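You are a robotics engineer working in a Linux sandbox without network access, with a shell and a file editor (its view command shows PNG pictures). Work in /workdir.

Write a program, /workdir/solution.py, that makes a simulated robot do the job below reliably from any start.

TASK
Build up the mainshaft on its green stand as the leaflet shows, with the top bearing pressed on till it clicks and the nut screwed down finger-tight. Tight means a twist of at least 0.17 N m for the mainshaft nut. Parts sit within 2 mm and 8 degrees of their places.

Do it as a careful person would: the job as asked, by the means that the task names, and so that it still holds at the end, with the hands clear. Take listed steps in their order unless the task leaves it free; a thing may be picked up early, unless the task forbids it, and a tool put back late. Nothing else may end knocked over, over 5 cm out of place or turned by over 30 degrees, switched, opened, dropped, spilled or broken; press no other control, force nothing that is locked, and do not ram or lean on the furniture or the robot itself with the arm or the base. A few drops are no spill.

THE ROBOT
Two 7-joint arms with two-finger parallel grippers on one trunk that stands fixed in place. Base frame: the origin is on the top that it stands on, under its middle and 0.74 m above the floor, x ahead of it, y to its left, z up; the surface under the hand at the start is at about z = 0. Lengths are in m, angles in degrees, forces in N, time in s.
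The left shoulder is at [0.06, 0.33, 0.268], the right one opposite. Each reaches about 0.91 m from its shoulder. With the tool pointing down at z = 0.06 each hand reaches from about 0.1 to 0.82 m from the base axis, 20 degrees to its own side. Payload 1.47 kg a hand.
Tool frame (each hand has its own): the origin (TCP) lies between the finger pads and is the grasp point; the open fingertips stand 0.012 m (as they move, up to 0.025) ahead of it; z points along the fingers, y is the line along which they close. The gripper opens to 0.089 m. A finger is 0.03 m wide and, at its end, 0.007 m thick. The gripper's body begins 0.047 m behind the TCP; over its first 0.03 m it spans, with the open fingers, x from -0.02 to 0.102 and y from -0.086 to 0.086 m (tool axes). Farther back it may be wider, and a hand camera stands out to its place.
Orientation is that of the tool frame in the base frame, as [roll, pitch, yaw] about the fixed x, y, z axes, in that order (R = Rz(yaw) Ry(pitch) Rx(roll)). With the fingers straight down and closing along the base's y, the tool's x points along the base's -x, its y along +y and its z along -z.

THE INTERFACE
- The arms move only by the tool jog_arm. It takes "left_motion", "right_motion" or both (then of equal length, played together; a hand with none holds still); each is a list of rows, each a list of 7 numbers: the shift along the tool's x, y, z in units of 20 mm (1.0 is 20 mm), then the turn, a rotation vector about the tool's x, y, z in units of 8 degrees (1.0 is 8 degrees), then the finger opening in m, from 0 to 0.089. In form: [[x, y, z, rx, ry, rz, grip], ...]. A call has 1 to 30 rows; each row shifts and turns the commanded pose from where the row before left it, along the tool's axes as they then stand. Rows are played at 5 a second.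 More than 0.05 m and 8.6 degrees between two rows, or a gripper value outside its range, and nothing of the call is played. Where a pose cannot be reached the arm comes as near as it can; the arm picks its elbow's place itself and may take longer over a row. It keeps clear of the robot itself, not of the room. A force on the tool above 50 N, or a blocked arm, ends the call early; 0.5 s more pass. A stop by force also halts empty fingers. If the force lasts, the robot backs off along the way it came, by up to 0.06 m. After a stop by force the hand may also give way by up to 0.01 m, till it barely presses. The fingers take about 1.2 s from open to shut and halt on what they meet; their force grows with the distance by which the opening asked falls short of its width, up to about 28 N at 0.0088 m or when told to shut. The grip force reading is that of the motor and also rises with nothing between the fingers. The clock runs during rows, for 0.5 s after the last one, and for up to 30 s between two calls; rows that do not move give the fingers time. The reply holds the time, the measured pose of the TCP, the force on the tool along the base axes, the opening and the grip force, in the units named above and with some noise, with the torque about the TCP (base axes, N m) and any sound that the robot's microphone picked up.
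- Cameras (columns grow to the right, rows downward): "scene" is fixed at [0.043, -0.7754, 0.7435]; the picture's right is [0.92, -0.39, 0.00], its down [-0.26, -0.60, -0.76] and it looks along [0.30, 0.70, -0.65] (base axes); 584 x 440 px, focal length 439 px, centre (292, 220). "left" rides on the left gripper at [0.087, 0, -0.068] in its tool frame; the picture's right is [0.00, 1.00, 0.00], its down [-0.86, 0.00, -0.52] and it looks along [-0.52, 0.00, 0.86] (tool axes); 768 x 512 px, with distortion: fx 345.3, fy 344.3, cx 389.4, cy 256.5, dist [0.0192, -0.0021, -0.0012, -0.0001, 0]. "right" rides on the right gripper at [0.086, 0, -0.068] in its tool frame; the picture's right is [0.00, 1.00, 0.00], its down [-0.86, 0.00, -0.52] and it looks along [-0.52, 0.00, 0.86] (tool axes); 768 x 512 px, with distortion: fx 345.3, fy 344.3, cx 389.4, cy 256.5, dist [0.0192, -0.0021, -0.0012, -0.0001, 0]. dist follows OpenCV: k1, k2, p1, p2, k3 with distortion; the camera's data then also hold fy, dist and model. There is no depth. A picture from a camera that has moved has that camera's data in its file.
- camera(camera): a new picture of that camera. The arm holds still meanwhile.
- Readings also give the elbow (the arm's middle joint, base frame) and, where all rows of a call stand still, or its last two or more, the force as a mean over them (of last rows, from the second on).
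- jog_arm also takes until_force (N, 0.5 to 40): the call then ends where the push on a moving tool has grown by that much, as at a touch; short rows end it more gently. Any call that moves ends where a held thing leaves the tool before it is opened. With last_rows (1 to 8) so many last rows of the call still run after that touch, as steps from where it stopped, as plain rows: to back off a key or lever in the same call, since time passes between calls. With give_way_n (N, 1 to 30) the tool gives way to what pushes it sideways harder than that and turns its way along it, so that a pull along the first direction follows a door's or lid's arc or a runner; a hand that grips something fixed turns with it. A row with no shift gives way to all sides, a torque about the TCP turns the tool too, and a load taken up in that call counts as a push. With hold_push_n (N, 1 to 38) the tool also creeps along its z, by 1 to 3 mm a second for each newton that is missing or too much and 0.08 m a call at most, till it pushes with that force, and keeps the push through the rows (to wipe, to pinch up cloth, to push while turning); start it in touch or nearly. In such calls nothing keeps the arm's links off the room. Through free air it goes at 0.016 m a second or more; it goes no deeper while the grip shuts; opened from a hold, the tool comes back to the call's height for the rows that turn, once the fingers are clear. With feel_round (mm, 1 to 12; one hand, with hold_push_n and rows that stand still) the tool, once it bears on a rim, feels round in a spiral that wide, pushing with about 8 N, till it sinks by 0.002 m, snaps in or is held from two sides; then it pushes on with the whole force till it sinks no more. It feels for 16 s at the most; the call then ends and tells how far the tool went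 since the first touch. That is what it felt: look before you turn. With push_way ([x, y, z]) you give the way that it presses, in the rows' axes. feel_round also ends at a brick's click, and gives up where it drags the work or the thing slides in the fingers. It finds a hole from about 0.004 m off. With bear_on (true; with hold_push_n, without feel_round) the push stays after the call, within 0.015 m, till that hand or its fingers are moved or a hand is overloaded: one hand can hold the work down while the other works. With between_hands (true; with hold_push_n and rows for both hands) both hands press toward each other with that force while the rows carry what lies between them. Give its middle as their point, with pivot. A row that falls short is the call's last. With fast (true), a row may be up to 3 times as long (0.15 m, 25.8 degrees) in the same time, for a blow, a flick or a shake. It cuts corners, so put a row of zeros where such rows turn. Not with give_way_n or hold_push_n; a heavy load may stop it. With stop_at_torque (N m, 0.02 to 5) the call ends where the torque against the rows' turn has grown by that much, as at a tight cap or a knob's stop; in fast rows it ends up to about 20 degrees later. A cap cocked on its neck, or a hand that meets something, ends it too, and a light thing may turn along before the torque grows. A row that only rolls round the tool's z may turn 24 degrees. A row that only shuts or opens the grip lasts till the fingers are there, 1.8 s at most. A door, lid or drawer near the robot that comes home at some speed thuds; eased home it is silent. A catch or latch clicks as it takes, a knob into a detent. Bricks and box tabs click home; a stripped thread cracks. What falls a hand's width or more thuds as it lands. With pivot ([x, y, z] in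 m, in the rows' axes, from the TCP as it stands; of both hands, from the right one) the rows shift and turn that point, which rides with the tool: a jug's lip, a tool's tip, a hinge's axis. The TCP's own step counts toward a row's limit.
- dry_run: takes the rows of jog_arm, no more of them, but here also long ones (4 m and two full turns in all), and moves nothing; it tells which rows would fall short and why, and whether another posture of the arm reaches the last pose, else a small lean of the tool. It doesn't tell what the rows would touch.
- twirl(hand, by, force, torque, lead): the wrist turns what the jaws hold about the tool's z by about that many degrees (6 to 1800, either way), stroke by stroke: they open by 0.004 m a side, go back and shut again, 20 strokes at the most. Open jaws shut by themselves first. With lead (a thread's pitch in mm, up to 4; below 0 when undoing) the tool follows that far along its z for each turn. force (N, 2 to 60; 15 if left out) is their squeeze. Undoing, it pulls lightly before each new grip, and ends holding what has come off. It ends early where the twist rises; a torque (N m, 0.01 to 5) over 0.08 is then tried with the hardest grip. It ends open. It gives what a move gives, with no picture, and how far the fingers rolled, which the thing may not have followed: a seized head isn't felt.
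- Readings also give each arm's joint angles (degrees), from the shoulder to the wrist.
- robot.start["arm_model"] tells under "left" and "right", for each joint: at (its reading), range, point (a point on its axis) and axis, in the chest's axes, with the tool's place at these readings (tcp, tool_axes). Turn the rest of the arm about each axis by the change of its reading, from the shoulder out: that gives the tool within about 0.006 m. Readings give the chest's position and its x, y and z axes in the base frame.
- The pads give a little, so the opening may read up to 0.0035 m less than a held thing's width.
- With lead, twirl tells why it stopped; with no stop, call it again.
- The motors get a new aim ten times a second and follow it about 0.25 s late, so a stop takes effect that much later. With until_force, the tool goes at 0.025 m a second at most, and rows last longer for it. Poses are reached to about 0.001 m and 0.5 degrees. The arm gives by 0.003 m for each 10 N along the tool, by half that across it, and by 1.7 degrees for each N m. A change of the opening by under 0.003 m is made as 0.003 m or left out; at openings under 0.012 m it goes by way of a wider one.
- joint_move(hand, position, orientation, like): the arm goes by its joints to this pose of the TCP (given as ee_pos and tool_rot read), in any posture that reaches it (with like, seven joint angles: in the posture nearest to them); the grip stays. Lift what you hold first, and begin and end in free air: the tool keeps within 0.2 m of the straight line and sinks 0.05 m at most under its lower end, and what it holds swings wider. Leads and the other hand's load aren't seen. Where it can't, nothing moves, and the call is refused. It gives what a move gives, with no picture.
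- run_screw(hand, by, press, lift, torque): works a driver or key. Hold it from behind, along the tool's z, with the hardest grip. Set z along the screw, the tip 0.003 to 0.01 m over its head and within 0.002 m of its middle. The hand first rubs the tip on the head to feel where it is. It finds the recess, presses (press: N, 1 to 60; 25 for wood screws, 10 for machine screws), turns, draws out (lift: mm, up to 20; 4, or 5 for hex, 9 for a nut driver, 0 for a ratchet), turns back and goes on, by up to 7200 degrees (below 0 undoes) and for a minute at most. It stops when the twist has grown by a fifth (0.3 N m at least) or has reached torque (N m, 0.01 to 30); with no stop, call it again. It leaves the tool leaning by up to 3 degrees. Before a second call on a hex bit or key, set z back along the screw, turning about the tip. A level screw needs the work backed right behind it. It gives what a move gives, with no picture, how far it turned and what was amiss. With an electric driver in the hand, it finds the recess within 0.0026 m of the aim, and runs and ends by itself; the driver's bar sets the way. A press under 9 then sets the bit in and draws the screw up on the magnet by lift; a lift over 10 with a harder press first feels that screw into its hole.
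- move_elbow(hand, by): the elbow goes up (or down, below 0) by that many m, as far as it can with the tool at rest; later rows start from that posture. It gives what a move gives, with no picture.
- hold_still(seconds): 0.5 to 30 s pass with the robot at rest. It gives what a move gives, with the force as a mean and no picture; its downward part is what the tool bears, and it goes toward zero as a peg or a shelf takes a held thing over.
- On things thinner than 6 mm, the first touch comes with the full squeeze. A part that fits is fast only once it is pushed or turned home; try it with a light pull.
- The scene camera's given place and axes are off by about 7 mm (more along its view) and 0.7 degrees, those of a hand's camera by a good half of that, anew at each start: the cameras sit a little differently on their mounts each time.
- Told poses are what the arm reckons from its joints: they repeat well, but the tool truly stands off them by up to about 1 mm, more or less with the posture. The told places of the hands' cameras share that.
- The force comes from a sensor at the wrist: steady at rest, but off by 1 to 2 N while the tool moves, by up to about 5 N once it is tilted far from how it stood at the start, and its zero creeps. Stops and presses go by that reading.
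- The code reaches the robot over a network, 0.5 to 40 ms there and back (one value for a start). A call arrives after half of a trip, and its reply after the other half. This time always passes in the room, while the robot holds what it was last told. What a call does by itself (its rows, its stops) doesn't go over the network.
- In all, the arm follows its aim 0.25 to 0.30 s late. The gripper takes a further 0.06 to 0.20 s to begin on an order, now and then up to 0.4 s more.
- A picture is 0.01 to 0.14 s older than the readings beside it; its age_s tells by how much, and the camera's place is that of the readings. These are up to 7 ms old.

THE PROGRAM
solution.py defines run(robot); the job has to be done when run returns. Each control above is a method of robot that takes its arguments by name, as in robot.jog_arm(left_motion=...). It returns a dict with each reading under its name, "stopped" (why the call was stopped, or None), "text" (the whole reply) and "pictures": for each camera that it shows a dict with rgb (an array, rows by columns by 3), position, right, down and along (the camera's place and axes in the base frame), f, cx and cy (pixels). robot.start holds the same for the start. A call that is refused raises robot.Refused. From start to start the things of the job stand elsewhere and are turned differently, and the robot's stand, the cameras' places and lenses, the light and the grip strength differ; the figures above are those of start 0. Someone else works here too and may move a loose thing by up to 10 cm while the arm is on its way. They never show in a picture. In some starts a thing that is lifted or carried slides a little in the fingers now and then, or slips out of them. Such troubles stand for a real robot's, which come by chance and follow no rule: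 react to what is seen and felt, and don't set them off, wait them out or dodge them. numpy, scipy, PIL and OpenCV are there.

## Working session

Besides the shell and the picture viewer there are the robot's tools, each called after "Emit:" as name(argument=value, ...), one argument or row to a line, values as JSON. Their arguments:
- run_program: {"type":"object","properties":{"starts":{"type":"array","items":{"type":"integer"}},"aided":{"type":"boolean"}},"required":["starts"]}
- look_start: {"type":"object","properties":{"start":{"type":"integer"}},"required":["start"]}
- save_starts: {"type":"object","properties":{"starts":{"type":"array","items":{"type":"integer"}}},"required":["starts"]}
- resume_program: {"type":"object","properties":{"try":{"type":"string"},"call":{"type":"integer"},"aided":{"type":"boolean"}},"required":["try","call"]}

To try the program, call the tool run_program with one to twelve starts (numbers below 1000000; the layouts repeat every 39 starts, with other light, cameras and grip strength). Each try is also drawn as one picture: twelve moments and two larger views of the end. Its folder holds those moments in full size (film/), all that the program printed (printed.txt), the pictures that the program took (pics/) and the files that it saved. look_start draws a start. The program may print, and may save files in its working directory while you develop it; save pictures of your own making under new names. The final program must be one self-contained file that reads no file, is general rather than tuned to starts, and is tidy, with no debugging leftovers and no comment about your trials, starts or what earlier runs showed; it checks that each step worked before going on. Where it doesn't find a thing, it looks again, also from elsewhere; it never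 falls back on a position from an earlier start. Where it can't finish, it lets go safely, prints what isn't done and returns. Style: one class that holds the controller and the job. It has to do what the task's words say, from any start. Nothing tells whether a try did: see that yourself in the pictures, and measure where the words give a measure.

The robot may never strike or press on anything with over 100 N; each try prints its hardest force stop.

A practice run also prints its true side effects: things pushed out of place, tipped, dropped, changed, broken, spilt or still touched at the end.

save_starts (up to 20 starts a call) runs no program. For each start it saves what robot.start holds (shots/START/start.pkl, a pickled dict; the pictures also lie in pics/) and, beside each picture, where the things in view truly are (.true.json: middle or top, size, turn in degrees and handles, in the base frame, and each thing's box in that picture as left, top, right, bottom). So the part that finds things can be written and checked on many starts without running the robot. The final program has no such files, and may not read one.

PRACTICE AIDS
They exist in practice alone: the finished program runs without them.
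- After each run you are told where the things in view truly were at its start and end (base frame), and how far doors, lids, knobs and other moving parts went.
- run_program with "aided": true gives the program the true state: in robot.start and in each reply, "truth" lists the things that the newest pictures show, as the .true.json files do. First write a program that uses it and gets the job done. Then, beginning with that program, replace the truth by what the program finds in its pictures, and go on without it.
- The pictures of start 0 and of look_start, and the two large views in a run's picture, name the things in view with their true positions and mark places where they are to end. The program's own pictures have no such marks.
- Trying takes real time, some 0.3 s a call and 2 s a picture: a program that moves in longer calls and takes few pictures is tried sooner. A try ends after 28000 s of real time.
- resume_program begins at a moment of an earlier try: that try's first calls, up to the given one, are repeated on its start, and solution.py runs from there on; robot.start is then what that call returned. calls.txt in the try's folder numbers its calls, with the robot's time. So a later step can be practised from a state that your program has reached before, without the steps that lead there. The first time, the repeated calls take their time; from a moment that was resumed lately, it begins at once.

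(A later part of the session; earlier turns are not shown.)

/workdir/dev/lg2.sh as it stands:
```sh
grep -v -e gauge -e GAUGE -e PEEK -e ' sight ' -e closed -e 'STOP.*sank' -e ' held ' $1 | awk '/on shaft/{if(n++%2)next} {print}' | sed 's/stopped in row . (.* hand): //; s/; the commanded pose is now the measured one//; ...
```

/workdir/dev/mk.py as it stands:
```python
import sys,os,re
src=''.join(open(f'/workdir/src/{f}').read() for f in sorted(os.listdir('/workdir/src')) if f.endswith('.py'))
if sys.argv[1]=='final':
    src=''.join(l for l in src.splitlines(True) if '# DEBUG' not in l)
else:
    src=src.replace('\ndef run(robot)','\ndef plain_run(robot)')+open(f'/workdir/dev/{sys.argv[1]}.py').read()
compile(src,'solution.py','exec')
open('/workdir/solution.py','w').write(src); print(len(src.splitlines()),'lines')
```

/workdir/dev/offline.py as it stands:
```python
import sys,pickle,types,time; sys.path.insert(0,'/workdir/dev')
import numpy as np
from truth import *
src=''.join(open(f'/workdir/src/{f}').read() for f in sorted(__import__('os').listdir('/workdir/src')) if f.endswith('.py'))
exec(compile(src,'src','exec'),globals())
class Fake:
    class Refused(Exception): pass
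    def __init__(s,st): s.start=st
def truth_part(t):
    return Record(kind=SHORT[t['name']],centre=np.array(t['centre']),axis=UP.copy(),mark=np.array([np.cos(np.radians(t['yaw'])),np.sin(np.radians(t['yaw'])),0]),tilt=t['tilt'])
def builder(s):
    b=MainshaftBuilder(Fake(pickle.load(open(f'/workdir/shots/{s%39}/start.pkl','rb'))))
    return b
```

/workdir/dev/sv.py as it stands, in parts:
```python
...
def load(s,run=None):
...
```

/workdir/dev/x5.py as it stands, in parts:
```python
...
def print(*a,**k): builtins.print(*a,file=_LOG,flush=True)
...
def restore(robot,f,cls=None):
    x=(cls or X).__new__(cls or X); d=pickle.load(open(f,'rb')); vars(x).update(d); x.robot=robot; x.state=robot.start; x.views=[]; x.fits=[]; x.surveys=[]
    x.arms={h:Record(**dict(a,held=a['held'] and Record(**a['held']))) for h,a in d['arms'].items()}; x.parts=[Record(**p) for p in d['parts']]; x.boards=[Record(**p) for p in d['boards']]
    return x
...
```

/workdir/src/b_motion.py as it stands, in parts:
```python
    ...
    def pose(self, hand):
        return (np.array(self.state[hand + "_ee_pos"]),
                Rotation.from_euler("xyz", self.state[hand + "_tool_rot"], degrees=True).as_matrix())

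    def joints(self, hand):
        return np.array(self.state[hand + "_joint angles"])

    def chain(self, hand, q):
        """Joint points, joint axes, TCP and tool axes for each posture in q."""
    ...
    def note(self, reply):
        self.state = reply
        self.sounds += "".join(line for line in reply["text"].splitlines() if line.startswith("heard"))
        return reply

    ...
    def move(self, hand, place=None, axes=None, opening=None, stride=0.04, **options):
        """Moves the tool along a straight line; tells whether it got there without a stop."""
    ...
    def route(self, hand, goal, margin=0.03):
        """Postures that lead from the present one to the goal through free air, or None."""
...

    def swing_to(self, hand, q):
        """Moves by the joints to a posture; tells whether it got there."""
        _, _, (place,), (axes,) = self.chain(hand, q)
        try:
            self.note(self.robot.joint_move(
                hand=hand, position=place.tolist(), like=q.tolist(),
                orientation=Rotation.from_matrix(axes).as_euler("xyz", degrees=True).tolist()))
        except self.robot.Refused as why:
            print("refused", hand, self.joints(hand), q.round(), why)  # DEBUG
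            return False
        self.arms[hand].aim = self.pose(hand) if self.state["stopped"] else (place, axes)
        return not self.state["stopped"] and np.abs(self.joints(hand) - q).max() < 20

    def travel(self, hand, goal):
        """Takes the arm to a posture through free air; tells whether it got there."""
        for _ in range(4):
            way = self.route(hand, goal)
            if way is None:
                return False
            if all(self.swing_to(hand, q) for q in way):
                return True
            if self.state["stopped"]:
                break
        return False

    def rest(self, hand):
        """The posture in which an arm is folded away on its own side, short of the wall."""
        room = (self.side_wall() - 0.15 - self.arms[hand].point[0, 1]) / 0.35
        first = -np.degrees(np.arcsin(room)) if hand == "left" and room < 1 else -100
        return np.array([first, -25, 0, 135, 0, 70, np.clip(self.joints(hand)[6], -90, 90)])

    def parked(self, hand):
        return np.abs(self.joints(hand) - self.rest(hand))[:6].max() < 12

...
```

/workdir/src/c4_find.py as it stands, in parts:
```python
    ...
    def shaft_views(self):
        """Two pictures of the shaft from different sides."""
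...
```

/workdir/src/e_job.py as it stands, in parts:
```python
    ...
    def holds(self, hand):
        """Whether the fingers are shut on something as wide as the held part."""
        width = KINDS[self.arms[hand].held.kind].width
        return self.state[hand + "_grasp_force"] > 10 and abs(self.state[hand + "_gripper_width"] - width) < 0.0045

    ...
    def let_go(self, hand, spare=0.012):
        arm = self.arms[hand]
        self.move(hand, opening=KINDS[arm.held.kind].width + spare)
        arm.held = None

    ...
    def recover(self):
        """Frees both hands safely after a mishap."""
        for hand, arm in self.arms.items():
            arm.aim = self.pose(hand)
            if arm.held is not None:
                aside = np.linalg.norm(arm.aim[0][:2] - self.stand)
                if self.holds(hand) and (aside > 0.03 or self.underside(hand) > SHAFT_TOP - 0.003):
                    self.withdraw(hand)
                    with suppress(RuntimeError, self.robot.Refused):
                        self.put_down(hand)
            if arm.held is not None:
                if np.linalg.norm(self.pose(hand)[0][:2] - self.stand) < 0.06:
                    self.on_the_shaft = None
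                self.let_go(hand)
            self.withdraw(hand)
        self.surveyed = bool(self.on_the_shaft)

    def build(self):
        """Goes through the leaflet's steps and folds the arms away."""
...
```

```bash
cd /workdir; bash dev/lg2.sh runs/029_start116/log.txt 170 | head -70; awk '{print}' runs/029_start116/calls.txt | sed -n '1,3p'; grep -n -E ' (2[5-9][0-9]|3[0-3][0-9])\.[0-9]' runs/029_start116/calls.txt | cut -c1-170 | head -40
```

```text
== copper 0.0
tip left [280.3 -99.9 198.3] [(0.47), (0.47), (0.47), (0.47)]
tip right [280.3 -99.8 198.1] [(0.46), (0.46), (0.46), (0.46)]
survey 28 views 81.0  2 boards
  bearing 144 -454 13 t16 1.04; green 392 -428 16 t0 1.03; blue 158 -107 12 t0 1.02; copper 212 -242 19 t0 1.01; washer 324 196 19 t0 0.96; yellow 389 -128 8 t0 0.87; bra
plan right 210 15 0.018 0.77 [ 30. -38.  -0. 167.   0.  66.   0.]
  lower 142.3 -> 142.7 r 279.4 -100.9 165.9 
  #3 on shaft -1.3 0.5/0.89 copper [279.9 -99.5  54.7] tilt 1 score 0.89
== needle 153.7
plan left 120 0 0.018 0.16 [ 33.   2.   0. 133.  -0.  45. -27.]
  lower 126.7 -> 125.9 l 280.8 -100.8 164.3 
  #8 on shaft -1.9 0.3/0.59 needle [ 280.6 -100.    69.1] tilt 1 score 0.59
== red 209.2
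plan left 150 0 0.018 0.11 [ 24.  -3.   0. 140.  -0.  43.  -6.]
  lower 135.7 -> 135.3 l 280.7 -100.7 164.7 
Mishap: the shaft cannot be looked at.
== red 273.0
Mishap: the shaft cannot be looked at.
== red 289.9
Mishap: the shaft cannot be looked at.
== red 307.2
Mishap: the shaft cannot be looked at.
== red 324.5
  #13 on shaft 2.4 0.2/0.83 red [ 280.5 -100.    73.4] tilt 1 score 0.83
== brass 338.4
plan right 180 0 0.018 0.36 [ -2. -44.  -0. 172.  -0.  52.  -2.]
  lower 143.6 -> 143.5 r 278.9 -100.5 165.0 
  #18 on shaft 0.7 1.0/0.96 brass [281.1 -99.1  81.7] tilt 1 score 0.96
== hub 389.8
plan right 180 0 0.018 0.0 [  1. -16.   0. 153.  -0.  43.   1.]
  lower 134.1 -> 132.7 r 279.7 -100.1 163.7 
  #23 on shaft -1.3 0.7/0.42 hub [279.6 -99.9  91.7] tilt 1 score 0.42
== shift 431.2
plan left 135 0 0.018 0.02 [ 41. -20.   0. 155.  -0.  44.  -4.]
  lower 130.5 -> 130.5 l 278.3 -96.6 165.0 
  #28 on shaft 0.2 1.7/0.67 shift [280.7 -98.3  93.2] tilt 0 score 0.67
== brass 480.6
plan left 150 0 0.018 0.04 [ 60. -14.   0. 151.  -0.  43.  30.]
  lower 144.0 -> 143.2 l 280.2 -100.5 164.2 
  #33 on shaft 1.5 0.8/0.81 brass [280.9 -99.4 106.5] tilt 1 score 0.81
== needle 527.4
no way True right [-51. -25.  28. 160.   5.  81. 160.]
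no way True right [-53. -12.  30. 154.   1.  83. 166.]
plan right 330 -62 0.018 3.85 [-89. -28.  52. 157.  16.  85. 148.]
  touch 0.0 r 150.5 -392.3 46.2 
no way True right [-51. -23.  28. 159.   4.  81. 162.]
no way True right [-89. -26.  53. 156.  15.  84. 150.]
no way True right [-75. -11.  -2. 157.  12.  83. 161.]
no way True right [-24. -20.   0. 159.  -3.  81. 171.]
no way True right [-46. -13. -32. 158.   7.  82. 166.]
no way True right [  39.  -34.  -50.  160.  -24.   87. -165.]
no way True right [ -0.  -7. -75. 152.   7.  85. 167.]
no way True right [-91. -19.  27. 158.  15.  84. 155.]
no way True right [-105.   -2.   30.  152.   12.   86.  160.]
no way True right [  47.  -13.  -28.  158.  -18.   85. -169.]
no way True right [  75.  -20.  -56.  158.  -24.   89. -161.]
no way True right [-98.  -2.  -3. 156.  16.  86. 162.]
Mishap: no way was found to the needle bearing.
== needle 600.3
survey 16 views 658.5  2 boards
  bearing 144 -454 12 t15 1.11; yellow 389 -128 8 t0 0.92; blue 158 -108 12 t0 0.90; green 392 -428 16 t0 0.86; washer 324 195 19 t0 0.83; spacer 211 109 15 t0 0.75; need
no way True right [-51. -22.  28. 159.   4.  81. 162.]
no way True right [-63. -16.  -1. 158.   9.  82. 162.]
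no way True right [-45. -12. -32. 157.   8.  83. 166.]
no way True right [-104.  -12.   28.  157.   16.   85.  157.]
no way True right [  39.  -33.  -50.  160.  -24.   87. -166.]
no way True right [-24. -19.   0. 159.  -3.  81. 170.]
no way True right [  2.  -5. -77. 151.   8.  86. 165.]
plan right 330 -70 0.018 4.93 [ -5.  -6. -31. 150.  -1.  86. 170.]
  put down pitch -70 r 351.3 83.3 38.5 TOUCH
1 3.7 s joint_move
2 3.7 s camera
3 6.2 s joint_move
183:183 250.7 s jog_arm
184:184 251.4 s jog_arm
185:185 252.1 s jog_arm
186:186 252.9 s jog_arm
187:187 253.6 s jog_arm
188:188 254.7 s jog_arm
189:189 256.3 s jog_arm
190:190 257.4 s joint_move
191:191 258.5 s joint_move
192:192 259.6 s joint_move
193:193 260.7 s joint_move
194:194 264.0 s joint_move
195:195 265.2 s joint_move
196:196 266.3 s joint_move
197:197 267.5 s joint_move
198:198 269.5 s joint_move
199:199 270.7 s joint_move
200:200 271.8 s joint_move
201:201 273.0 s joint_move
202:202 274.2 s joint_move
203:203 275.4 s joint_move
204:204 276.6 s joint_move
205:205 277.8 s joint_move
206:206 281.0 s joint_move
207:207 282.2 s joint_move
208:208 283.3 s joint_move
209:209 284.4 s joint_move
210:210 286.5 s joint_move
211:211 287.6 s joint_move
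212:212 288.8 s joint_move
213:213 289.9 s joint_move
214:214 291.1 s joint_move
215:215 292.3 s joint_move
216:216 293.4 s joint_move
217:217 294.6 s joint_move
218:218 297.9 s joint_move
219:219 299.1 s joint_move
220:220 300.3 s joint_move
221:221 301.5 s joint_move
222:222 303.5 s joint_move
```

```bash
cd /workdir; cat dev/x5.py | head -5; cat dev/x5_tail.py; cat dev/reach.py; python - <<'E'
import pickle,numpy as np
np.set_printoptions(suppress=True,precision=1)
d=pickle.load(open('runs/029_start116/ck_00273.0_step_red.pkl','rb'))
for h,a in d['arms'].items(): print(h,a['watch'],a['aim'][0]*1000)
E
```

```text
# ---- logged job
import pickle, time, builtins
_LOG=open('log.txt','w')

def run(robot):
    x=restore(robot,'/workdir/runs/027_start28/ck_00130.3_step_needle.pkl')
    part=[p for p in x.parts if p.kind=='needle' and p.centre[1]<-0.3][0]
    plans=x.grasp_plans(part)
    print(len(plans))
    for p in plans[:40]: print(p.hand,p.yaw,p.pitch,p.spare,round(p.cost,2),p.hover.round())
    p=plans[0]; print(x.travel('right',p.hover))
    r=robot.dry_run(right_motion=x.rows('right',p.place,p.axes,p.opening,0.01)); print(r)
    for pitch in (0,-15,-28,-40,-55,-70,15):
        out=[]
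        for yaw in range(0,360,30):
            pose=x.grasp_pose(part,yaw,pitch,0.018)
            if pose is None: out.append('-'); continue
            start,rot=x.arms['right'].aim
            tw=Rotation.from_matrix(rot.T@pose.axes).as_rotvec()
            r=robot.dry_run(right_motion=[[*map(float,rot.T@(pose.place-start)/0.02),*map(float,np.degrees(tw)/8),0.049]])
            print(pitch,yaw,r['text'].replace('\n',' | ')[:400])
import sys; sys.path.insert(0,'/workdir/dev')
from offline import *
for s in map(int,sys.argv[1:]):
    b=builder(s); b.stand=shaft(s); T=things(s)
    b.parts=[truth_part(t) for t in T if t['name'] in SHORT]
    b.boards=[Record(centre=np.array(t['centre'][:2]),yaw=t['yaw'],half=np.array(t['size'][:2])/2) for t in T if 'gear board' in t['name']]
    for h,a in b.arms.items():
        a.grey=1; a.shaft=b.stand; a.over_shaft=len(b.shaft_plans(h,Record(centre=np.zeros(3),axis=-UP),0.16))>10
    out=[]
    for p in b.parts:
        if p.tilt>60: p.axis,p.mark=p.mark,UP
        pl=b.grasp_plans(p)
        if not pl: out.append('%s %s NONE'%(p.kind,(p.centre[:2]*1000).round())); continue
        q=pl[0]
        if q.cost>2:
            balls,r=b.hand_balls(q.hand,q.place[None],q.axes[None],q.opening)
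            out.append('%s %s t%d %s p%d c%.1f own%.0f n%d'%(p.kind,(p.centre[:2]*1000).round(),p.tilt,q.hand[0],q.pitch,q.cost,1000*(b.body_distance(balls)-r).min(),len(pl)))
    print(s,len(b.parts),b.stand,'; '.join(out),flush=True)
left [ 62.    1.7  -0.  109.3  -0.   69.  -58. ] [288.2 -97.6 262.5]
right [ 46.2 -31.1   0.  139.9  -0.   71.2   6.3] [   0.8 -673.   264.6]
```

```bash
cd /workdir; for s in 100 104 106 79 91; do echo "--- $s"; bash dev/lg2.sh runs/029_start$s/log.txt 150 | grep -B6 -A3 'not where'; done
```

```text
--- 100
plan left 15 0 0.018 0.77 [  28.   25.   -1.  102.   10.   70. -143.]
  lower 143.0 -> 145.9 l 279.8 -199.7 173.3 TOUCH
  #53 on shaft -0.8 1.0/0.79 spacer [ 280.4 -201.1  150.2] tilt 1 score 0.79
== green 685.5
plan right 150 0 0.018 0.01 [-35. -20.  -0. 157.  -0.  43.  -5.]
plan right 150 0 0.018 0.01 [-35. -21.  -0. 157.  -0.  43.  -5.]
Mishap: the green-ringed gear is not where it was seen.
== green 703.9
survey 16 views 757.1  2 boards
  washer 328 94 19 t0 0.97; green 370 -483 16 t0 0.89; nut 212 -236 6 t0 0.91; bearing 232 -425 16 t0 0.74
--- 104
== brass 443.3
plan right 210 0 0.018 0.01 [ 35. -29.  -0. 164.   0.  46.   5.]
  lower 144.0 -> 143.5 r 230.7 49.5 164.6 
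  #33 on shaft 1.3 0.3/0.80 brass [231.1  49.9 106.3] tilt 2 score 0.80
== needle 498.4
plan left 15 0 0.018 0.5 [  32.   17.    0.  112.   -2.   74. -132.]
Mishap: the needle bearing is not where it was seen.
== needle 512.6
survey 16 views 560.0  2 boards
  blue 170 -194 22 t0 1.05; bearing 112 -90 7 t0 1.03; yellow 119 25 8 t0 0.97; washer 276 340 19 t0 0.94; green 300 -66 16 t0 0.92; spacer 157 327 15
--- 106
  #46 on shaft 4.8 0.5/0.95 blue [ 228.8 -249.2  119.3] tilt 3 score 0.95
take off right [-0.7 -0.  -0.7] -0.66 0.78 [ 14. -22.  -1. 134.   9. 108.  13.]
  lower 100.0 -> 103.6 r 234.2 -247.4 134.5 TOUCH
  #49 on shaft 0.7 0.2/0.96 blue [ 229.3 -249.6  115.2] tilt 1 score 0.96
== yellow 578.5
plan left 90 0 0.018 0.83 [ 91.   5.   0. 133.  -0.  43.   1.]
Mishap: the yellow-ringed gear is not where it was seen.
== yellow 592.6
survey 15 views 639.5  2 boards
  green 389 -416 16 t0 1.04; yellow 67 -189 8 t0 1.02; washer 271 31 19 t0 0.90; bearing 319 -643 7 t0 0.87; nut 144 -222 6 t0 0.82; spacer 318 -64 15
--- 79
  lower 129.5 -> 174.6 l 280.2 3.5 206.1 TOUCH
  lower 129.5 -> 129.7 l 277.7 2.9 161.2 
  #52 on shaft -0.1 0.2/0.89 yellow [279.4  -0.2 136.4] tilt 1 score 0.89
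== spacer 761.0
plan left 150 0 0.018 0.17 [ 31. -36.  -0. 168.  -0.  48.   1.]
plan left 150 0 0.018 0.13 [ 31. -34.  -0. 167.  -0.  47.   1.]
Mishap: the distance sleeve is not where it was seen.
== spacer 770.1
survey 16 views 816.2  2 boards
  bearing 304 -411 7 t0 1.00; green 482 -367 8 t0 0.88; washer 324 290 19 t0 0.86; spacer 332 145 15 t0 0.84; nut 107 -7 6 t0 0.75
--- 91
  lower 155.0 -> 173.5 r 281.6 -100.6 200.5 TOUCH
  lower 155.0 -> 157.4 r 281.3 -100.0 184.4 TOUCH
  #62 on shaft 0.4 0.9/0.78 green [ 279.9 -101.   164.9] tilt 0 score 0.78
== bearing 917.5
plan right 150 0 0.018 0.09 [-24.  -7.  -0. 146.   0.  40.   6.]
plan right 150 0 0.018 0.09 [-25.  -6.  -0. 146.   0.  40.   5.]
Mishap: the mainshaft bearing is not where it was seen.
== bearing 932.0
survey 16 views 989.5  2 boards
  washer 324 190 19 t0 0.92; bearing 467 -534 3 t0 0.86; nut 144 54 6 t0 0.75
```

```bash
cd /workdir; chk(){ echo "--- $1 $2"; grep -A1 '^survey' runs/029_start$1/log.txt | grep -v '^survey' | tr ';' '\n' | grep "$2"; grep -B12 'not where' runs/029_start$1/log.txt | grep -E "sight $2|plan|closed|touch" | cut -c1-140; }; chk 100 green; chk 104 needle; chk 106 yellow; chk 79 spacer; chk 91 bearing
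```

```text
--- 100 green
 green 317 -509 16 t0 0.93
 green 370 -483 16 t0 0.89
plan right 150 0 0.018 0.01 [-35. -20.  -0. 157.  -0.  43.  -5.]
  #55 sight green [ 317.2 -509.2   17.6] tilt 0 score 0.94
  #56 sight green [ 316.8 -509.    17. ] tilt 0 score 0.96
  closed r 316.6 -508.7 37.3  F [-0.1, -0.6, 0.1] 0.0 w 0.0275 0.0 
plan right 150 0 0.018 0.01 [-35. -21.  -0. 157.  -0.  43.  -5.]
  #57 sight green [ 307.8 -511.7   11.1] tilt 18 score -0.21
--- 104 needle
 needle 322 -311 18 t27 0.72
 needle 404 130 18 t23 0.70
 needle 413 55 13 t0 0.76
plan left 15 0 0.018 0.5 [  32.   17.    0.  112.   -2.   74. -132.]
  #35 sight needle [403.8 129.8  17.5] tilt 22 score 0.76
  #36 sight needle [401.8 137.7  17.9] tilt 35 score 0.11
--- 106 yellow
 yellow 54 -110 8 t0 0.95
 yellow 67 -189 8 t0 1.02
plan left 90 0 0.018 0.83 [ 91.   5.   0. 133.  -0.  43.   1.]
  #51 sight yellow [  53.5 -109.9    8.8] tilt 0 score 1.01
  #52 sight yellow [  54.6 -111.     9.6] tilt 8 score -0.43
--- 79 spacer
 spacer 278 44 16 t0 0.79
 spacer 332 145 15 t0 0.84
plan left 150 0 0.018 0.17 [ 31. -36.  -0. 168.  -0.  48.   1.]
  #54 sight spacer [275.2 200.   14.5] tilt 1 score 0.84
  #55 sight spacer [280.1 195.4  14.2] tilt 0 score 0.79
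plan left 150 0 0.018 0.13 [ 31. -34.  -0. 167.  -0.  47.   1.]
  #56 sight spacer [277.3 187.6   8.2] tilt 15 score -0.06
--- 91 bearing
  bearing 401 -484 7 t0 0.98
 bearing 401 -485 7 t0 0.79
 bearing 467 -534 3 t0 0.86
  bearing 468 -535 7 t0 0.92
plan right 150 0 0.018 0.09 [-24.  -7.  -0. 146.   0.  40.   6.]
  #64 sight bearing [ 400.3 -484.1    5.5] tilt 2 score 1.03
  #65 sight bearing [ 403.3 -486.6    6.5] tilt 1 score 0.88
  closed r 403.4 -487.1 25.6  F [-0.2, -0.1, 0.1] -0.02 w 0.0352 0.1 
plan right 150 0 0.018 0.09 [-25.  -6.  -0. 146.   0.  40.   5.]
  #66 sight bearing [ 399.5 -463.9   21.6] tilt 29 score 0.15
```

```bash
cd /workdir; for s in 113 82; do echo "--- $s"; bash dev/lg2.sh runs/029_start$s/log.txt 150 | grep -B22 -A12 'no way was found to put'; done
```

```text
--- 113
== copper 0.0
tip left [280.   -0.5 197.6] [(0.54), (0.54), (0.54), (0.54)]
tip right [281.2   0.5 198.3] [(0.53), (0.53), (0.53), (0.53)]
survey 28 views 90.6  2 boards
  washer 326 290 19 t0 1.04; yellow 371 27 8 t0 1.02; green 446 -192 16 t0 0.95; copper 240 -119 19 t0 0.90; brass 241 120 20 t0 0.90; brass 325 -204 
plan left 75 15 0.018 1.46 [ 64.  15.   1. 116. -11.  61. -34.]
plan right 255 -55 0.018 2.13 [ 18. -12.  -6. 169. -90. -28.  30.]
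refused right [ 16.3 -11.1  -4.4 168.4 -91.7 -28.4  31.6] [  9. -18.  -3. 139. -63.  33. -16.] it found no way there; nothing moved
refused right [ 16.3 -11.1  -4.4 168.4 -91.7 -28.4  31.6] [ 23. -20.  -3. 129. -63.  46. -16.] it found no way there; nothing moved
refused right [ 12.6  -9.   -3.7 144.3 -92.7  -7.1  32.6] [ 28. -12.  -3. 127. -63.  39. -16.] it found no way there; nothing moved
refused right [ 12.6  -9.   -3.7 144.3 -92.7  -7.1  32.6] [ 48.   8.  -3.  93. -64.  53. -15.] it found no way there; nothing moved
no way False right [  68.   38.    0.   89.   23.  103. -157.]
refused right [ 12.6  -9.   -3.7 144.3 -92.7  -7.1  32.6] [ 69. -31.  -1. 141.   4.  50. -55.] it found no way there; nothing moved
refused right [ 12.6  -9.   -3.7 144.3 -92.7  -7.1  32.6] [ 26. -14.  -3. 140. -44.  18. -11.] it found no way there; nothing moved
refused right [ 12.6  -9.   -3.7 144.3 -92.7  -7.1  32.6] [ 48. -13.  -1. 117.   4.  56. -55.] it found no way there; nothing moved
refused right [ 12.6  -9.   -3.7 144.3 -92.7  -7.1  32.6] [ 39. -30.  -1. 123.   4.  67. -55.] it found no way there; nothing moved
no way False right [  65.   -9.    1.  158.  101.   42. -142.]
Mishap: no way was found to put the needle bearing down.
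  put down pitch -55 r 436.6 22.8 33.2 TOUCH
== copper 176.9
survey 16 views 228.7  2 boards
  brass 241 119 20 t0 0.95; green 446 -192 16 t0 0.95; washer 326 290 19 t0 0.95; yellow 371 27 8 t0 0.95; bearing 406 -375 7 t0 0.94; red 432 291 22 
plan right 180 0 0.018 0.22 [ 49. -30.  -0. 164.   0.  46.  49.]
  lower 142.7 -> 142.3 r 280.0 -0.4 164.7 
  #6 on shaft -0.5 1.3/0.86 copper [280.1   1.3  55.5] tilt 1 score 0.86
== needle 292.9
plan left 120 15 0.018 0.74 [ 67. -36.  -0. 166.   2.  65.   6.]
  lower 127.0 -> 125.7 l 280.7 -1.1 163.9 
  #11 on shaft -1.3 0.8/0.57 needle [280.7  -0.   69.7] tilt 3 score 0.57
== red 346.1
--- 82
  #18 on shaft 2.5 1.0/0.79 brass [279.  -99.8  83.5] tilt 3 score 0.79
== hub 312.2
plan right 135 15 0.018 0.91 [-58. -40.   0. 169.  -4.  65. -11.]
  lower 134.2 -> 171.8 r 280.0 -99.4 202.7 TOUCH
  lower 134.2 -> 138.2 r 279.8 -99.8 169.1 TOUCH
  #23 on shaft 0.2 0.7/0.42 hub [ 279.2 -100.2   93.2] tilt 2 score 0.42
== shift 360.6
plan left 135 0 0.018 0.25 [ 76.   8.  -0. 128.   0.  44.  31.]
  lower 131.5 -> 130.8 l 280.0 -99.3 164.4 
  #28 on shaft -0.2 0.4/0.71 shift [279.3 -99.1  92.8] tilt 1 score 0.71
== brass 422.7
plan left 150 0 0.018 0.06 [ 58. -10.   0. 148.  -0.  42.  28.]
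  lower 144.0 -> 143.9 l 279.6 -99.4 165.0 
  #33 on shaft 1.9 0.8/0.80 brass [279.9 -99.  106.9] tilt 1 score 0.80
== needle 470.2
plan right 150 0 0.018 0.01 [-40. -25.   0. 161.  -0.  44. -10.]
  lower 126.8 -> 126.6 r 279.1 -100.3 164.9 
  #38 on shaft 0.8 0.8/0.50 needle [ 279.2 -100.   115.8] tilt 0 score 0.50
== blue 520.0
plan left 90 -40 0.018 2.31 [ 76.  14.   5. 144. -17. -18.   8.]
refused left [ 74.9  14.2   6.2 143.5 -15.4 -17.7   6.7] [ 69. -11.   6. 160. -15. -14.  62.] it found no way there; nothing moved
no way False left [  74.   22.   -1.  110.   32.   77. -142.]
Mishap: no way was found to put the blue-ringed gear down.
  put down pitch -40 l 69.5 -120.1 35.7 TOUCH
== blue 575.3
survey 16 views 630.1  2 boards
  spacer 203 191 11 t17 1.03; washer 340 189 19 t0 0.96; blue 58 -117 12 t0 0.94; yellow 416 -78 8 t0 0.93; green 395 -181 16 t0 0.89; bearing 407 -43
plan left 90 0 0.018 0.43 [ 90.   5.  -0. 131.  -0.  44.   0.]
  lower 128.8 -> 128.3 l 279.2 -98.3 164.6 
  #45 on shaft 1.4 0.9/0.97 blue [279.9 -98.8 115.9] tilt 1 score 0.97
== yellow 695.0
plan right 210 0 0.018 0.22 [ 35.   4.   0. 134.  -0.  42.   5.]
  lower 136.4 -> 171.9 r 279.4 -100.6 200.5 TOUCH
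  lower 136.4 -> 173.2 r 279.5 -101.0 201.8 TOUCH
  lower 136.4 -> 173.3 r 279.9 -100.6 201.9 TOUCH
```

```bash
cd /workdir; ls runs/029_start91 | grep -v ^ck_; cat dev/truth.py; for s in 80 88 91 116; do echo "--- $s"; bash dev/lg2.sh runs/029_start$s/log.txt 200 | grep -B4 -A8 'slipped'; done
```

```text
calls.txt
film
film.png
log.pkl
log.txt
pics
printed.txt
solution.py
import json,numpy as np
SHORT={'copper thrust ring':'copper','needle bearing':'needle','red-ringed gear':'red','brass synchro ring':'brass','synchro hub':'hub','grooved shift sleeve':'shift','blue-ringed gear':'blue','yellow-ringed gear':'yellow','distance sleeve':'spacer','green-ringed gear':'green','mainshaft bearing':'bearing','black lock washer':'washer','mainshaft nut':'nut'}
def things(s):
    T={}
    for c in ['scene','left','right']:
        for t in json.load(open(f'/workdir/shots/{s%39}/pics/000_{c}.true.json'))['things']:
            T[(t['name'],tuple(t['centre']))]=t
    return list(T.values())
def shaft(s):
    T=things(s); c=[t for t in T if t['name'].startswith('copper')][0]['centre']; b=sorted([t['centre'] for t in T if t['name'].startswith('brass sy')],key=lambda c:c[1])
    w=[t for t in T if t['name'].startswith('black')][0]['centre']
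    x=(c[0]+.04+b[1][0]+.04+w[0]-.045+b[0][0]-.045)/4; y=(c[1]+b[1][1])/2
    if s%39==29: return np.array([.28,.1])
    if s%39==33: return np.array([.28,-.4])
    return np.array([round((x-.03)/.05)*.05+.03,round(y/.05)*.05])
--- 80
  pressed r 279.9 101.9 212.8 
  #65 on shaft 1.4 0.2/0.78 bearing [279.4 100.4 181.4] tilt 1 score 0.78
== washer 856.0
plan left 120 0 0.018 0.08 [-11. -28.  -0. 162.  -0.  46. -71.]
Mishap: the lock washer slipped out of the fingers.
== washer 876.2
survey 16 views 929.9  2 boards
  washer 338 385 19 t0 0.96; nut 163 187 6 t0 0.73
plan left 105 0 0.018 0.11 [-11. -28.  -0. 163.  -0.  46. -86.]
  lower 185.0 -> 188.9 l 280.2 100.2 213.1 TOUCH
  #72 on shaft -0.2 0.2/0.60 washer [280.1 101.5 188.3] tilt 2 score 0.60
== nut 964.0
plan right 254.78697780837302 -15 0.018 1.05 [ 78.  10.   1. 131.  -3.  24.   7.]
--- 88
plan right 210 0 0.018 0.01 [ 33. -20.  -0. 156.   0.  43.   3.]
  lower 143.9 -> 143.5 r 279.6 49.5 164.7 
  #33 on shaft 3.3 1.9/0.86 brass [279.2  50.9 108.3] tilt 1 score 0.86
take off left [-0.7 -0.  -0.7] -0.73 0.99 [ 25. -15.  -1. 134.  43.  84.  55.]
Mishap: the brass synchro ring slipped out of the fingers.
== brass 509.9
survey 16 views 561.3  2 boards
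  bearing 69 -122 7 t0 1.10; blue 335 -46 22 t0 1.00; washer 346 343 19 t0 0.96; yellow 196 60 8 t0 0.94; nut 281 304 16 t0 0.88; green 375 38 8 t0 0.78; spacer 177 265 6 t0 0.78; needle 452 84 13 t0 
  #36 on shaft 4.3 5.2/0.70 brass [282.3  45.1 109.3] tilt 5 score 0.93
  #38 on shaft 3.7 5.0/0.63 brass [282.2  45.3 108.7] tilt 6 score 0.91
take off left [-0.7 -0.  -0.7] -0.66 1.0 [ 55.  14.   0.  96.  -4. 112.  -5.]
  lower 100.0 -> 103.7 l 283.7 44.3 131.6 TOUCH
  #41 on shaft 1.8 0.7/0.81 brass [279.5  49.3 106.8] tilt 1 score 0.81
--- 91
  lower 134.9 -> 134.5 l 278.9 -99.3 164.6 
  #13 on shaft -0.9 0.6/0.73 red [279.  -99.1  70.1] tilt 1 score 0.73
== brass 253.8
plan right 180 0 0.018 0.08 [  5. -33.   0. 166.   0.  47.   5.]
Mishap: the brass synchro ring slipped out of the fingers.
== brass 273.1
survey 16 views 328.8  2 boards
  blue 273 -401 22 t0 1.01; brass 324 -308 20 t0 0.97; washer 324 190 19 t0 0.82; bearing 401 -485 7 t0 0.79; yellow 330 105 18 t0 0.78; brass 239 19 20 t0 0.65; shift 429 -117 12 t0 0.65; green 316 -
plan right 240 0 0.018 0.15 [  5. -33.   0. 166.   0.  47. -55.]
  lower 143.1 -> 142.4 r 280.1 -100.8 164.3 
  #20 on shaft 0.9 1.4/0.86 brass [ 279.2 -100.5   81.9] tilt 1 score 0.86
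== hub 401.1
plan left 105 0 0.018 0.16 [ 78.   4.   0. 134.   0.  43.   3.]
--
== bearing 932.0
survey 16 views 989.5  2 boards
  washer 324 190 19 t0 0.92; bearing 467 -534 3 t0 0.86; nut 144 54 6 t0 0.75
plan right 225 0 0.018 1.17 [-27.   8.  -0. 130.   0.  42. -72.]
Mishap: the mainshaft bearing slipped out of the fingers.
== bearing 1015.0
survey 16 views 1073.3  2 boards
  bearing 468 -535 7 t0 0.92; washer 324 190 19 t0 0.88; nut 143 53 5 t10 0.54
plan right 255 0 0.018 1.11 [ -27.    8.   -0.  130.    0.   43. -102.]
  lower 171.0 -> 174.4 r 279.5 -101.4 201.1 TOUCH
  #72 on shaft 1.2 0.4/0.80 bearing [ 279.6 -101.4  181.2] tilt 1 score 0.80
  on bearing r 279.5 -100.4 213.6 TOUCH
   ['heard: snap'] 1140.0
--- 116
  #62 on shaft 0.2 1.0/0.89 green [279.3 -99.6 164.7] tilt 1 score 0.89
== bearing 1005.9
plan right 60 15 0.018 0.91 [-85. -31.  -2. 167.  16.  71.  25.]
   ['heard: thud'] 1021.4
Mishap: the mainshaft bearing slipped out of the fingers.
== bearing 1022.5
survey 16 views 1072.4  2 boards
  bearing 193 -480 7 t0 1.05; washer 324 195 19 t0 0.89; nut 363 -59 6 t0 0.76
plan right 270 -15 0.018 1.85 [ -35.  -36.  -25.  166.   -7.   60. -140.]
  lower 171.0 -> 176.8 r 280.1 -99.6 207.1 TOUCH
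  #69 on shaft 1.6 0.8/0.86 bearing [279.6 -99.3 181.6] tilt 1 score 0.86
  on bearing r 279.9 -99.5 213.7 TOUCH
   ['heard: snap'] 1141.2
```

```bash
cd /workdir; python - <<'E'
import re
p='src/b_motion.py'; s=open(p).read()
old=s[s.index('    def swing_to(self, hand, q):'):s.index('    def rest(self, hand):')]
new='''    def swing_to(self, hand, q):
        """Moves by the joints to a posture, or else by jogs along the same way; tells whether it got there."""
        _, _, places, axes = self.chain(hand, np.linspace(self.joints(hand), q, 7)[1:])
        try:
            self.note(self.robot.joint_move(
                hand=hand, position=places[-1].tolist(), like=q.tolist(),
                orientation=Rotation.from_matrix(axes[-1]).as_euler("xyz", degrees=True).tolist()))
            self.arms[hand].aim = self.pose(hand) if self.state["stopped"] else (places[-1], axes[-1])
        except self.robot.Refused as why:
            print("refused", hand, self.joints(hand), q.round(), why)  # DEBUG
            all(self.move(hand, *pose) for pose in zip(places, axes))
            print("jogged", self.joints(hand), self.state["stopped"])  # DEBUG
        return not self.state["stopped"] and np.abs(self.joints(hand) - q).max() < 20

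    def stands_like(self, hand, q):
        """Whether the arm's joints and its tool are where this posture has them, whatever their angles."""
        points, _, tcp, axes = self.chain(hand, [self.joints(hand), q])
        return all(np.ptp(pair, axis=0).max() < most for pair, most in ((points, 0.05), (tcp, 0.004), (axes, 0.03)))

    def travel(self, hand, goal):
        """Takes the arm to a posture through free air; tells whether it got there."""
        for _ in range(4):
            way = self.route(hand, goal)
            if way is None:
                return False
            if all(self.swing_to(hand, q) for q in way) or self.stands_like(hand, goal):
                return True
            print("off posture", hand, self.joints(hand), goal.round())  # DEBUG
            if self.state["stopped"]:
                break
        return False

'''
s=s.replace(old,new); open(p,'w').write(s)
p='src/e_job.py'; s=open(p).read()
old='''                if np.linalg.norm(self.pose(hand)[0][:2] - self.stand) < 0.06:
                    self.on_the_shaft = None
                self.let_go(hand)
'''
new='''                if np.linalg.norm(self.pose(hand)[0][:2] - self.stand) < 0.06:
                    self.on_the_shaft = None
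                elif self.holds(hand):
                    arm.way_out = arm.aim
                    self.move(hand, arm.aim[0] * (1, 1, 0), stride=0.01, until_force=3)
                self.let_go(hand)
'''
assert old in s; s=s.replace(old,new); open(p,'w').write(s)
E
cat > dev/x5_tail.py <<'E'

def run(robot):
    import os
    s=os.getcwd().split('start')[-1]
    if s=='116':
        x=restore(robot,'/workdir/runs/029_start116/ck_00273.0_step_red.pkl')
        for h,a in x.arms.items(): a.aim=x.pose(h)
        print(x.joints('left'),x.arms['left'].watch)
        for i in range(3): print(len(x.shaft_views()),x.joints('left'))
    else:
        x=restore(robot,'/workdir/runs/029_start113/ck_00176.9_step_copper.pkl')
        for h,a in x.arms.items(): a.aim=x.pose(h)
        x.arms['right'].opening=0.019
        print(x.joints('right'))
        print(x.travel('right',np.array([68,38,0,89,23,103,-157.])),x.joints('right'))
E
cat dev/x4.py dev/x5_tail.py > dev/x5.py; python dev/mk.py x5; grep -n -E '^[0-9]+ (27[23]\.[0-9]) ' runs/029_start116/calls.txt; sed -n '/^7[0-9] /,/^125 /p' runs/029_start113/calls.txt | awk '{printf "%s:%s:%s ",$1,$2,$4}'
```

```text
1698 lines
201:201 273.0 s joint_move
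70:131.5:dry_run 71:131.6:camera 72:132.4:jog_arm 73:135.5:joint_move 74:138.3:joint_move 75:141.0:joint_move 76:143.0:joint_move 77:144.9:joint_move 78:144.9:dry_run 79:145.0:camera 80:146.6:jog_arm 81:146.6:camera 82:147.4:jog_arm 83:149.0:jog_arm 84:150.3:jog_arm 85:151.5:jog_arm 86:152.7:jog_arm 87:157.3:joint_move 88:168.6:joint_move 89:170.4:joint_move 90:170.4:dry_run 91:171.8:jog_arm 92:173.7:jog_arm 93:174.4:jog_arm 94:175.6:jog_arm 95:176.9:jog_arm 96:178.9:joint_move 97:179.0:camera 98:181.3:joint_move 99:181.3:camera 100:184.0:joint_move 101:184.0:camera 102:190.6:joint_move 103:190.7:camera 104:193.3:joint_move 105:193.3:camera 106:196.6:joint_move 107:196.6:camera 108:199.5:joint_move 109:199.5:camera 110:201.2:joint_move 111:201.2:camera 112:203.7:joint_move 113:206.5:joint_move 114:209.2:joint_move 115:209.3:camera 116:211.1:joint_move 117:211.1:camera 118:213.7:joint_move 119:214.8:joint_move 120:214.9:camera 121:216.5:joint_move 122:217.9:joint_move 123:217.9:camera 124:219.5:joint_move 125:219.5:camera 
```

Emit:
resume_program(
  try="029_start113",
  call=86,
)

```text
start 113: the program ran to its end; ended at 164 s after 9 calls; force stops 0; side effects: ms needles is still touched; picture: runs/030_start113/film.png
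truly, at the start (base frame, m): copper thrust ring middle [0.24, -0.12, 0.019], turned -90.0 degrees; needle bearing middle [0.125, 0.16, 0.013], turned -48.0 degrees; red-ringed gear middle [0.432, 0.291, 0.022], turned 96.0 degrees; brass synchro ring middle [0.24, 0.12, 0.02], turned -57.0 degrees; synchro hub middle [0.418, -0.119, 0.018], turned 1.0 degrees; grooved shift sleeve middle [0.166, -0.014, 0.012], turned 75.0 degrees; brass synchro ring middle [0.325, -0.205, 0.02], turned -24.0 degrees; needle bearing middle [0.292, -0.064, 0.017], turned -167.0 degrees; blue-ringed gear middle [0.131, -0.116, 0.013], turned 142.0 degrees; yellow-ringed gear middle [0.37, 0.027, 0.009], turned 132.0 degrees; distance sleeve middle [0.152, 0.278, 0.006], turned 116.0 degrees; green-ringed gear middle [0.446, -0.193, 0.017], turned 172.0 degrees; black lock washer middle [0.325, 0.29, 0.019], turned 53.0 degrees; mainshaft bearing middle [0.406, -0.376, 0.007], turned -177.0 degrees; mainshaft nut middle [0.38, -0.048, 0.007], turned 8.0 degrees; right gear board middle [0.325, -0.205, 0.009], turned -90.0 degrees
truly, at the end (base frame, m): copper thrust ring middle [0.24, -0.12, 0.019], turned -90.0 degrees; needle bearing middle [0.125, 0.16, 0.013], turned -48.0 degrees; red-ringed gear middle [0.432, 0.291, 0.022], turned 96.0 degrees; brass synchro ring middle [0.24, 0.12, 0.02], turned -57.0 degrees; synchro hub middle [0.418, -0.119, 0.018], turned 1.0 degrees; grooved shift sleeve middle [0.166, -0.014, 0.012], turned 75.0 degrees; brass synchro ring middle [0.325, -0.205, 0.02], turned -24.0 degrees; needle bearing middle [0.109, 0.081, 0.101], turned -21.0 degrees; blue-ringed gear middle [0.131, -0.116, 0.013], turned 142.0 degrees; yellow-ringed gear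 middle [0.37, 0.027, 0.009], turned 132.0 degrees; green-ringed gear middle [0.446, -0.193, 0.017], turned 172.0 degrees; black lock washer middle [0.325, 0.29, 0.019], turned 53.0 degrees; mainshaft bearing middle [0.406, -0.376, 0.007], turned -177.0 degrees; mainshaft nut middle [0.38, -0.048, 0.007], turned 8.0 degrees; left gear board middle [0.325, 0.205, 0.009], turned -90.0 degrees; pump gear middle [0.26, 0.41, 0.036], turned -90.0 degrees
```

Emit:
resume_program(
  try="029_start116",
  call=201,
)

```text
start 116: the program ran to its end; ended at 287 s after 12 calls; force stops 0; side effects: none; picture: runs/031_start116/film.png
truly, at the start (base frame, m): copper thrust ring middle [0.213, -0.242, 0.019], turned -97.0 degrees; needle bearing middle [0.424, 0.092, 0.022], turned -34.0 degrees; red-ringed gear middle [0.43, 0.167, 0.022], turned 47.0 degrees; brass synchro ring middle [0.233, 0.028, 0.02], turned -59.0 degrees; synchro hub middle [0.398, -0.327, 0.018], turned 49.0 degrees; grooved shift sleeve middle [0.303, 0.12, 0.021], turned 167.0 degrees; brass synchro ring middle [0.287, -0.337, 0.02], turned -31.0 degrees; needle bearing middle [0.141, -0.382, 0.017], turned -174.0 degrees; blue-ringed gear middle [0.158, -0.108, 0.013], turned 90.0 degrees; yellow-ringed gear middle [0.389, -0.128, 0.009], turned -72.0 degrees; distance sleeve middle [0.211, 0.108, 0.015], turned -34.0 degrees; green-ringed gear middle [0.392, -0.428, 0.017], turned 52.0 degrees; black lock washer middle [0.324, 0.195, 0.019], turned 51.0 degrees; mainshaft nut middle [0.363, -0.059, 0.007], turned -42.0 degrees; left gear board middle [0.321, 0.11, 0.009], turned -92.0 degrees; right gear board middle [0.287, -0.337, 0.009], turned -97.0 degrees
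truly, at the end (base frame, m): needle bearing middle [0.28, -0.1, 0.071], turned -25.0 degrees; red-ringed gear middle [0.281, -0.099, 0.071], turned 38.0 degrees; brass synchro ring middle [0.233, 0.028, 0.02], turned -59.0 degrees; synchro hub middle [0.398, -0.327, 0.018], turned 49.0 degrees; grooved shift sleeve middle [0.303, 0.12, 0.021], turned 167.0 degrees; brass synchro ring middle [0.287, -0.337, 0.02], turned -31.0 degrees; needle bearing middle [0.141, -0.382, 0.017], turned -174.0 degrees; blue-ringed gear middle [0.158, -0.108, 0.013], turned 90.0 degrees; yellow-ringed gear middle [0.389, -0.128, 0.009], turned -72.0 degrees; distance sleeve middle [0.211, 0.108, 0.015], turned -34.0 degrees; green-ringed gear middle [0.392, -0.428, 0.017], turned 52.0 degrees; black lock washer middle [0.324, 0.195, 0.019], turned 51.0 degrees; mainshaft bearing middle [0.144, -0.454, 0.013], turned 113.0 degrees; mainshaft nut middle [0.363, -0.059, 0.007], turned -42.0 degrees; left gear board middle [0.321, 0.11, 0.009], turned -92.0 degrees; mainshaft leaflet middle [0.584, -0.152, 0.133], turned -94.0 degrees
```

```bash
cd /workdir; cat runs/030_start113/log.txt runs/031_start116/log.txt | cut -c1-260
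```

```text
[ 16.3 -11.1  -4.4 168.4 -91.7 -28.4  31.6]
refused right [ 12.8 -15.5  -4.5 156.2 -89.2 -11.4  29.1] [ 71.  -1.  -2. 109. -34.  72. -63.] it found no way there; nothing moved
jogged [ 52.2  -1.2  16.1 108.7 -34.   71.6 -62.8] None
True [  67.2   38.1    1.2   88.9   22.4  102.8 -156.5]
[ 39.4   2.   22.9 109.1  -0.8  69.3 -58.1] [ 62.    1.7  -0.  109.3  -0.   69.  -58. ]
2 [ 40.5   2.   21.8 109.2  -0.8  69.2  72.3]
2 [ 37.7   1.8  24.7 109.5  -1.   68.7 -61.2]
2 [ 39.    1.9  23.3 109.3  -0.7  69.   76.1]
```

```bash
cd /workdir; python dev/mk.py x4
```

```text
1683 lines
```

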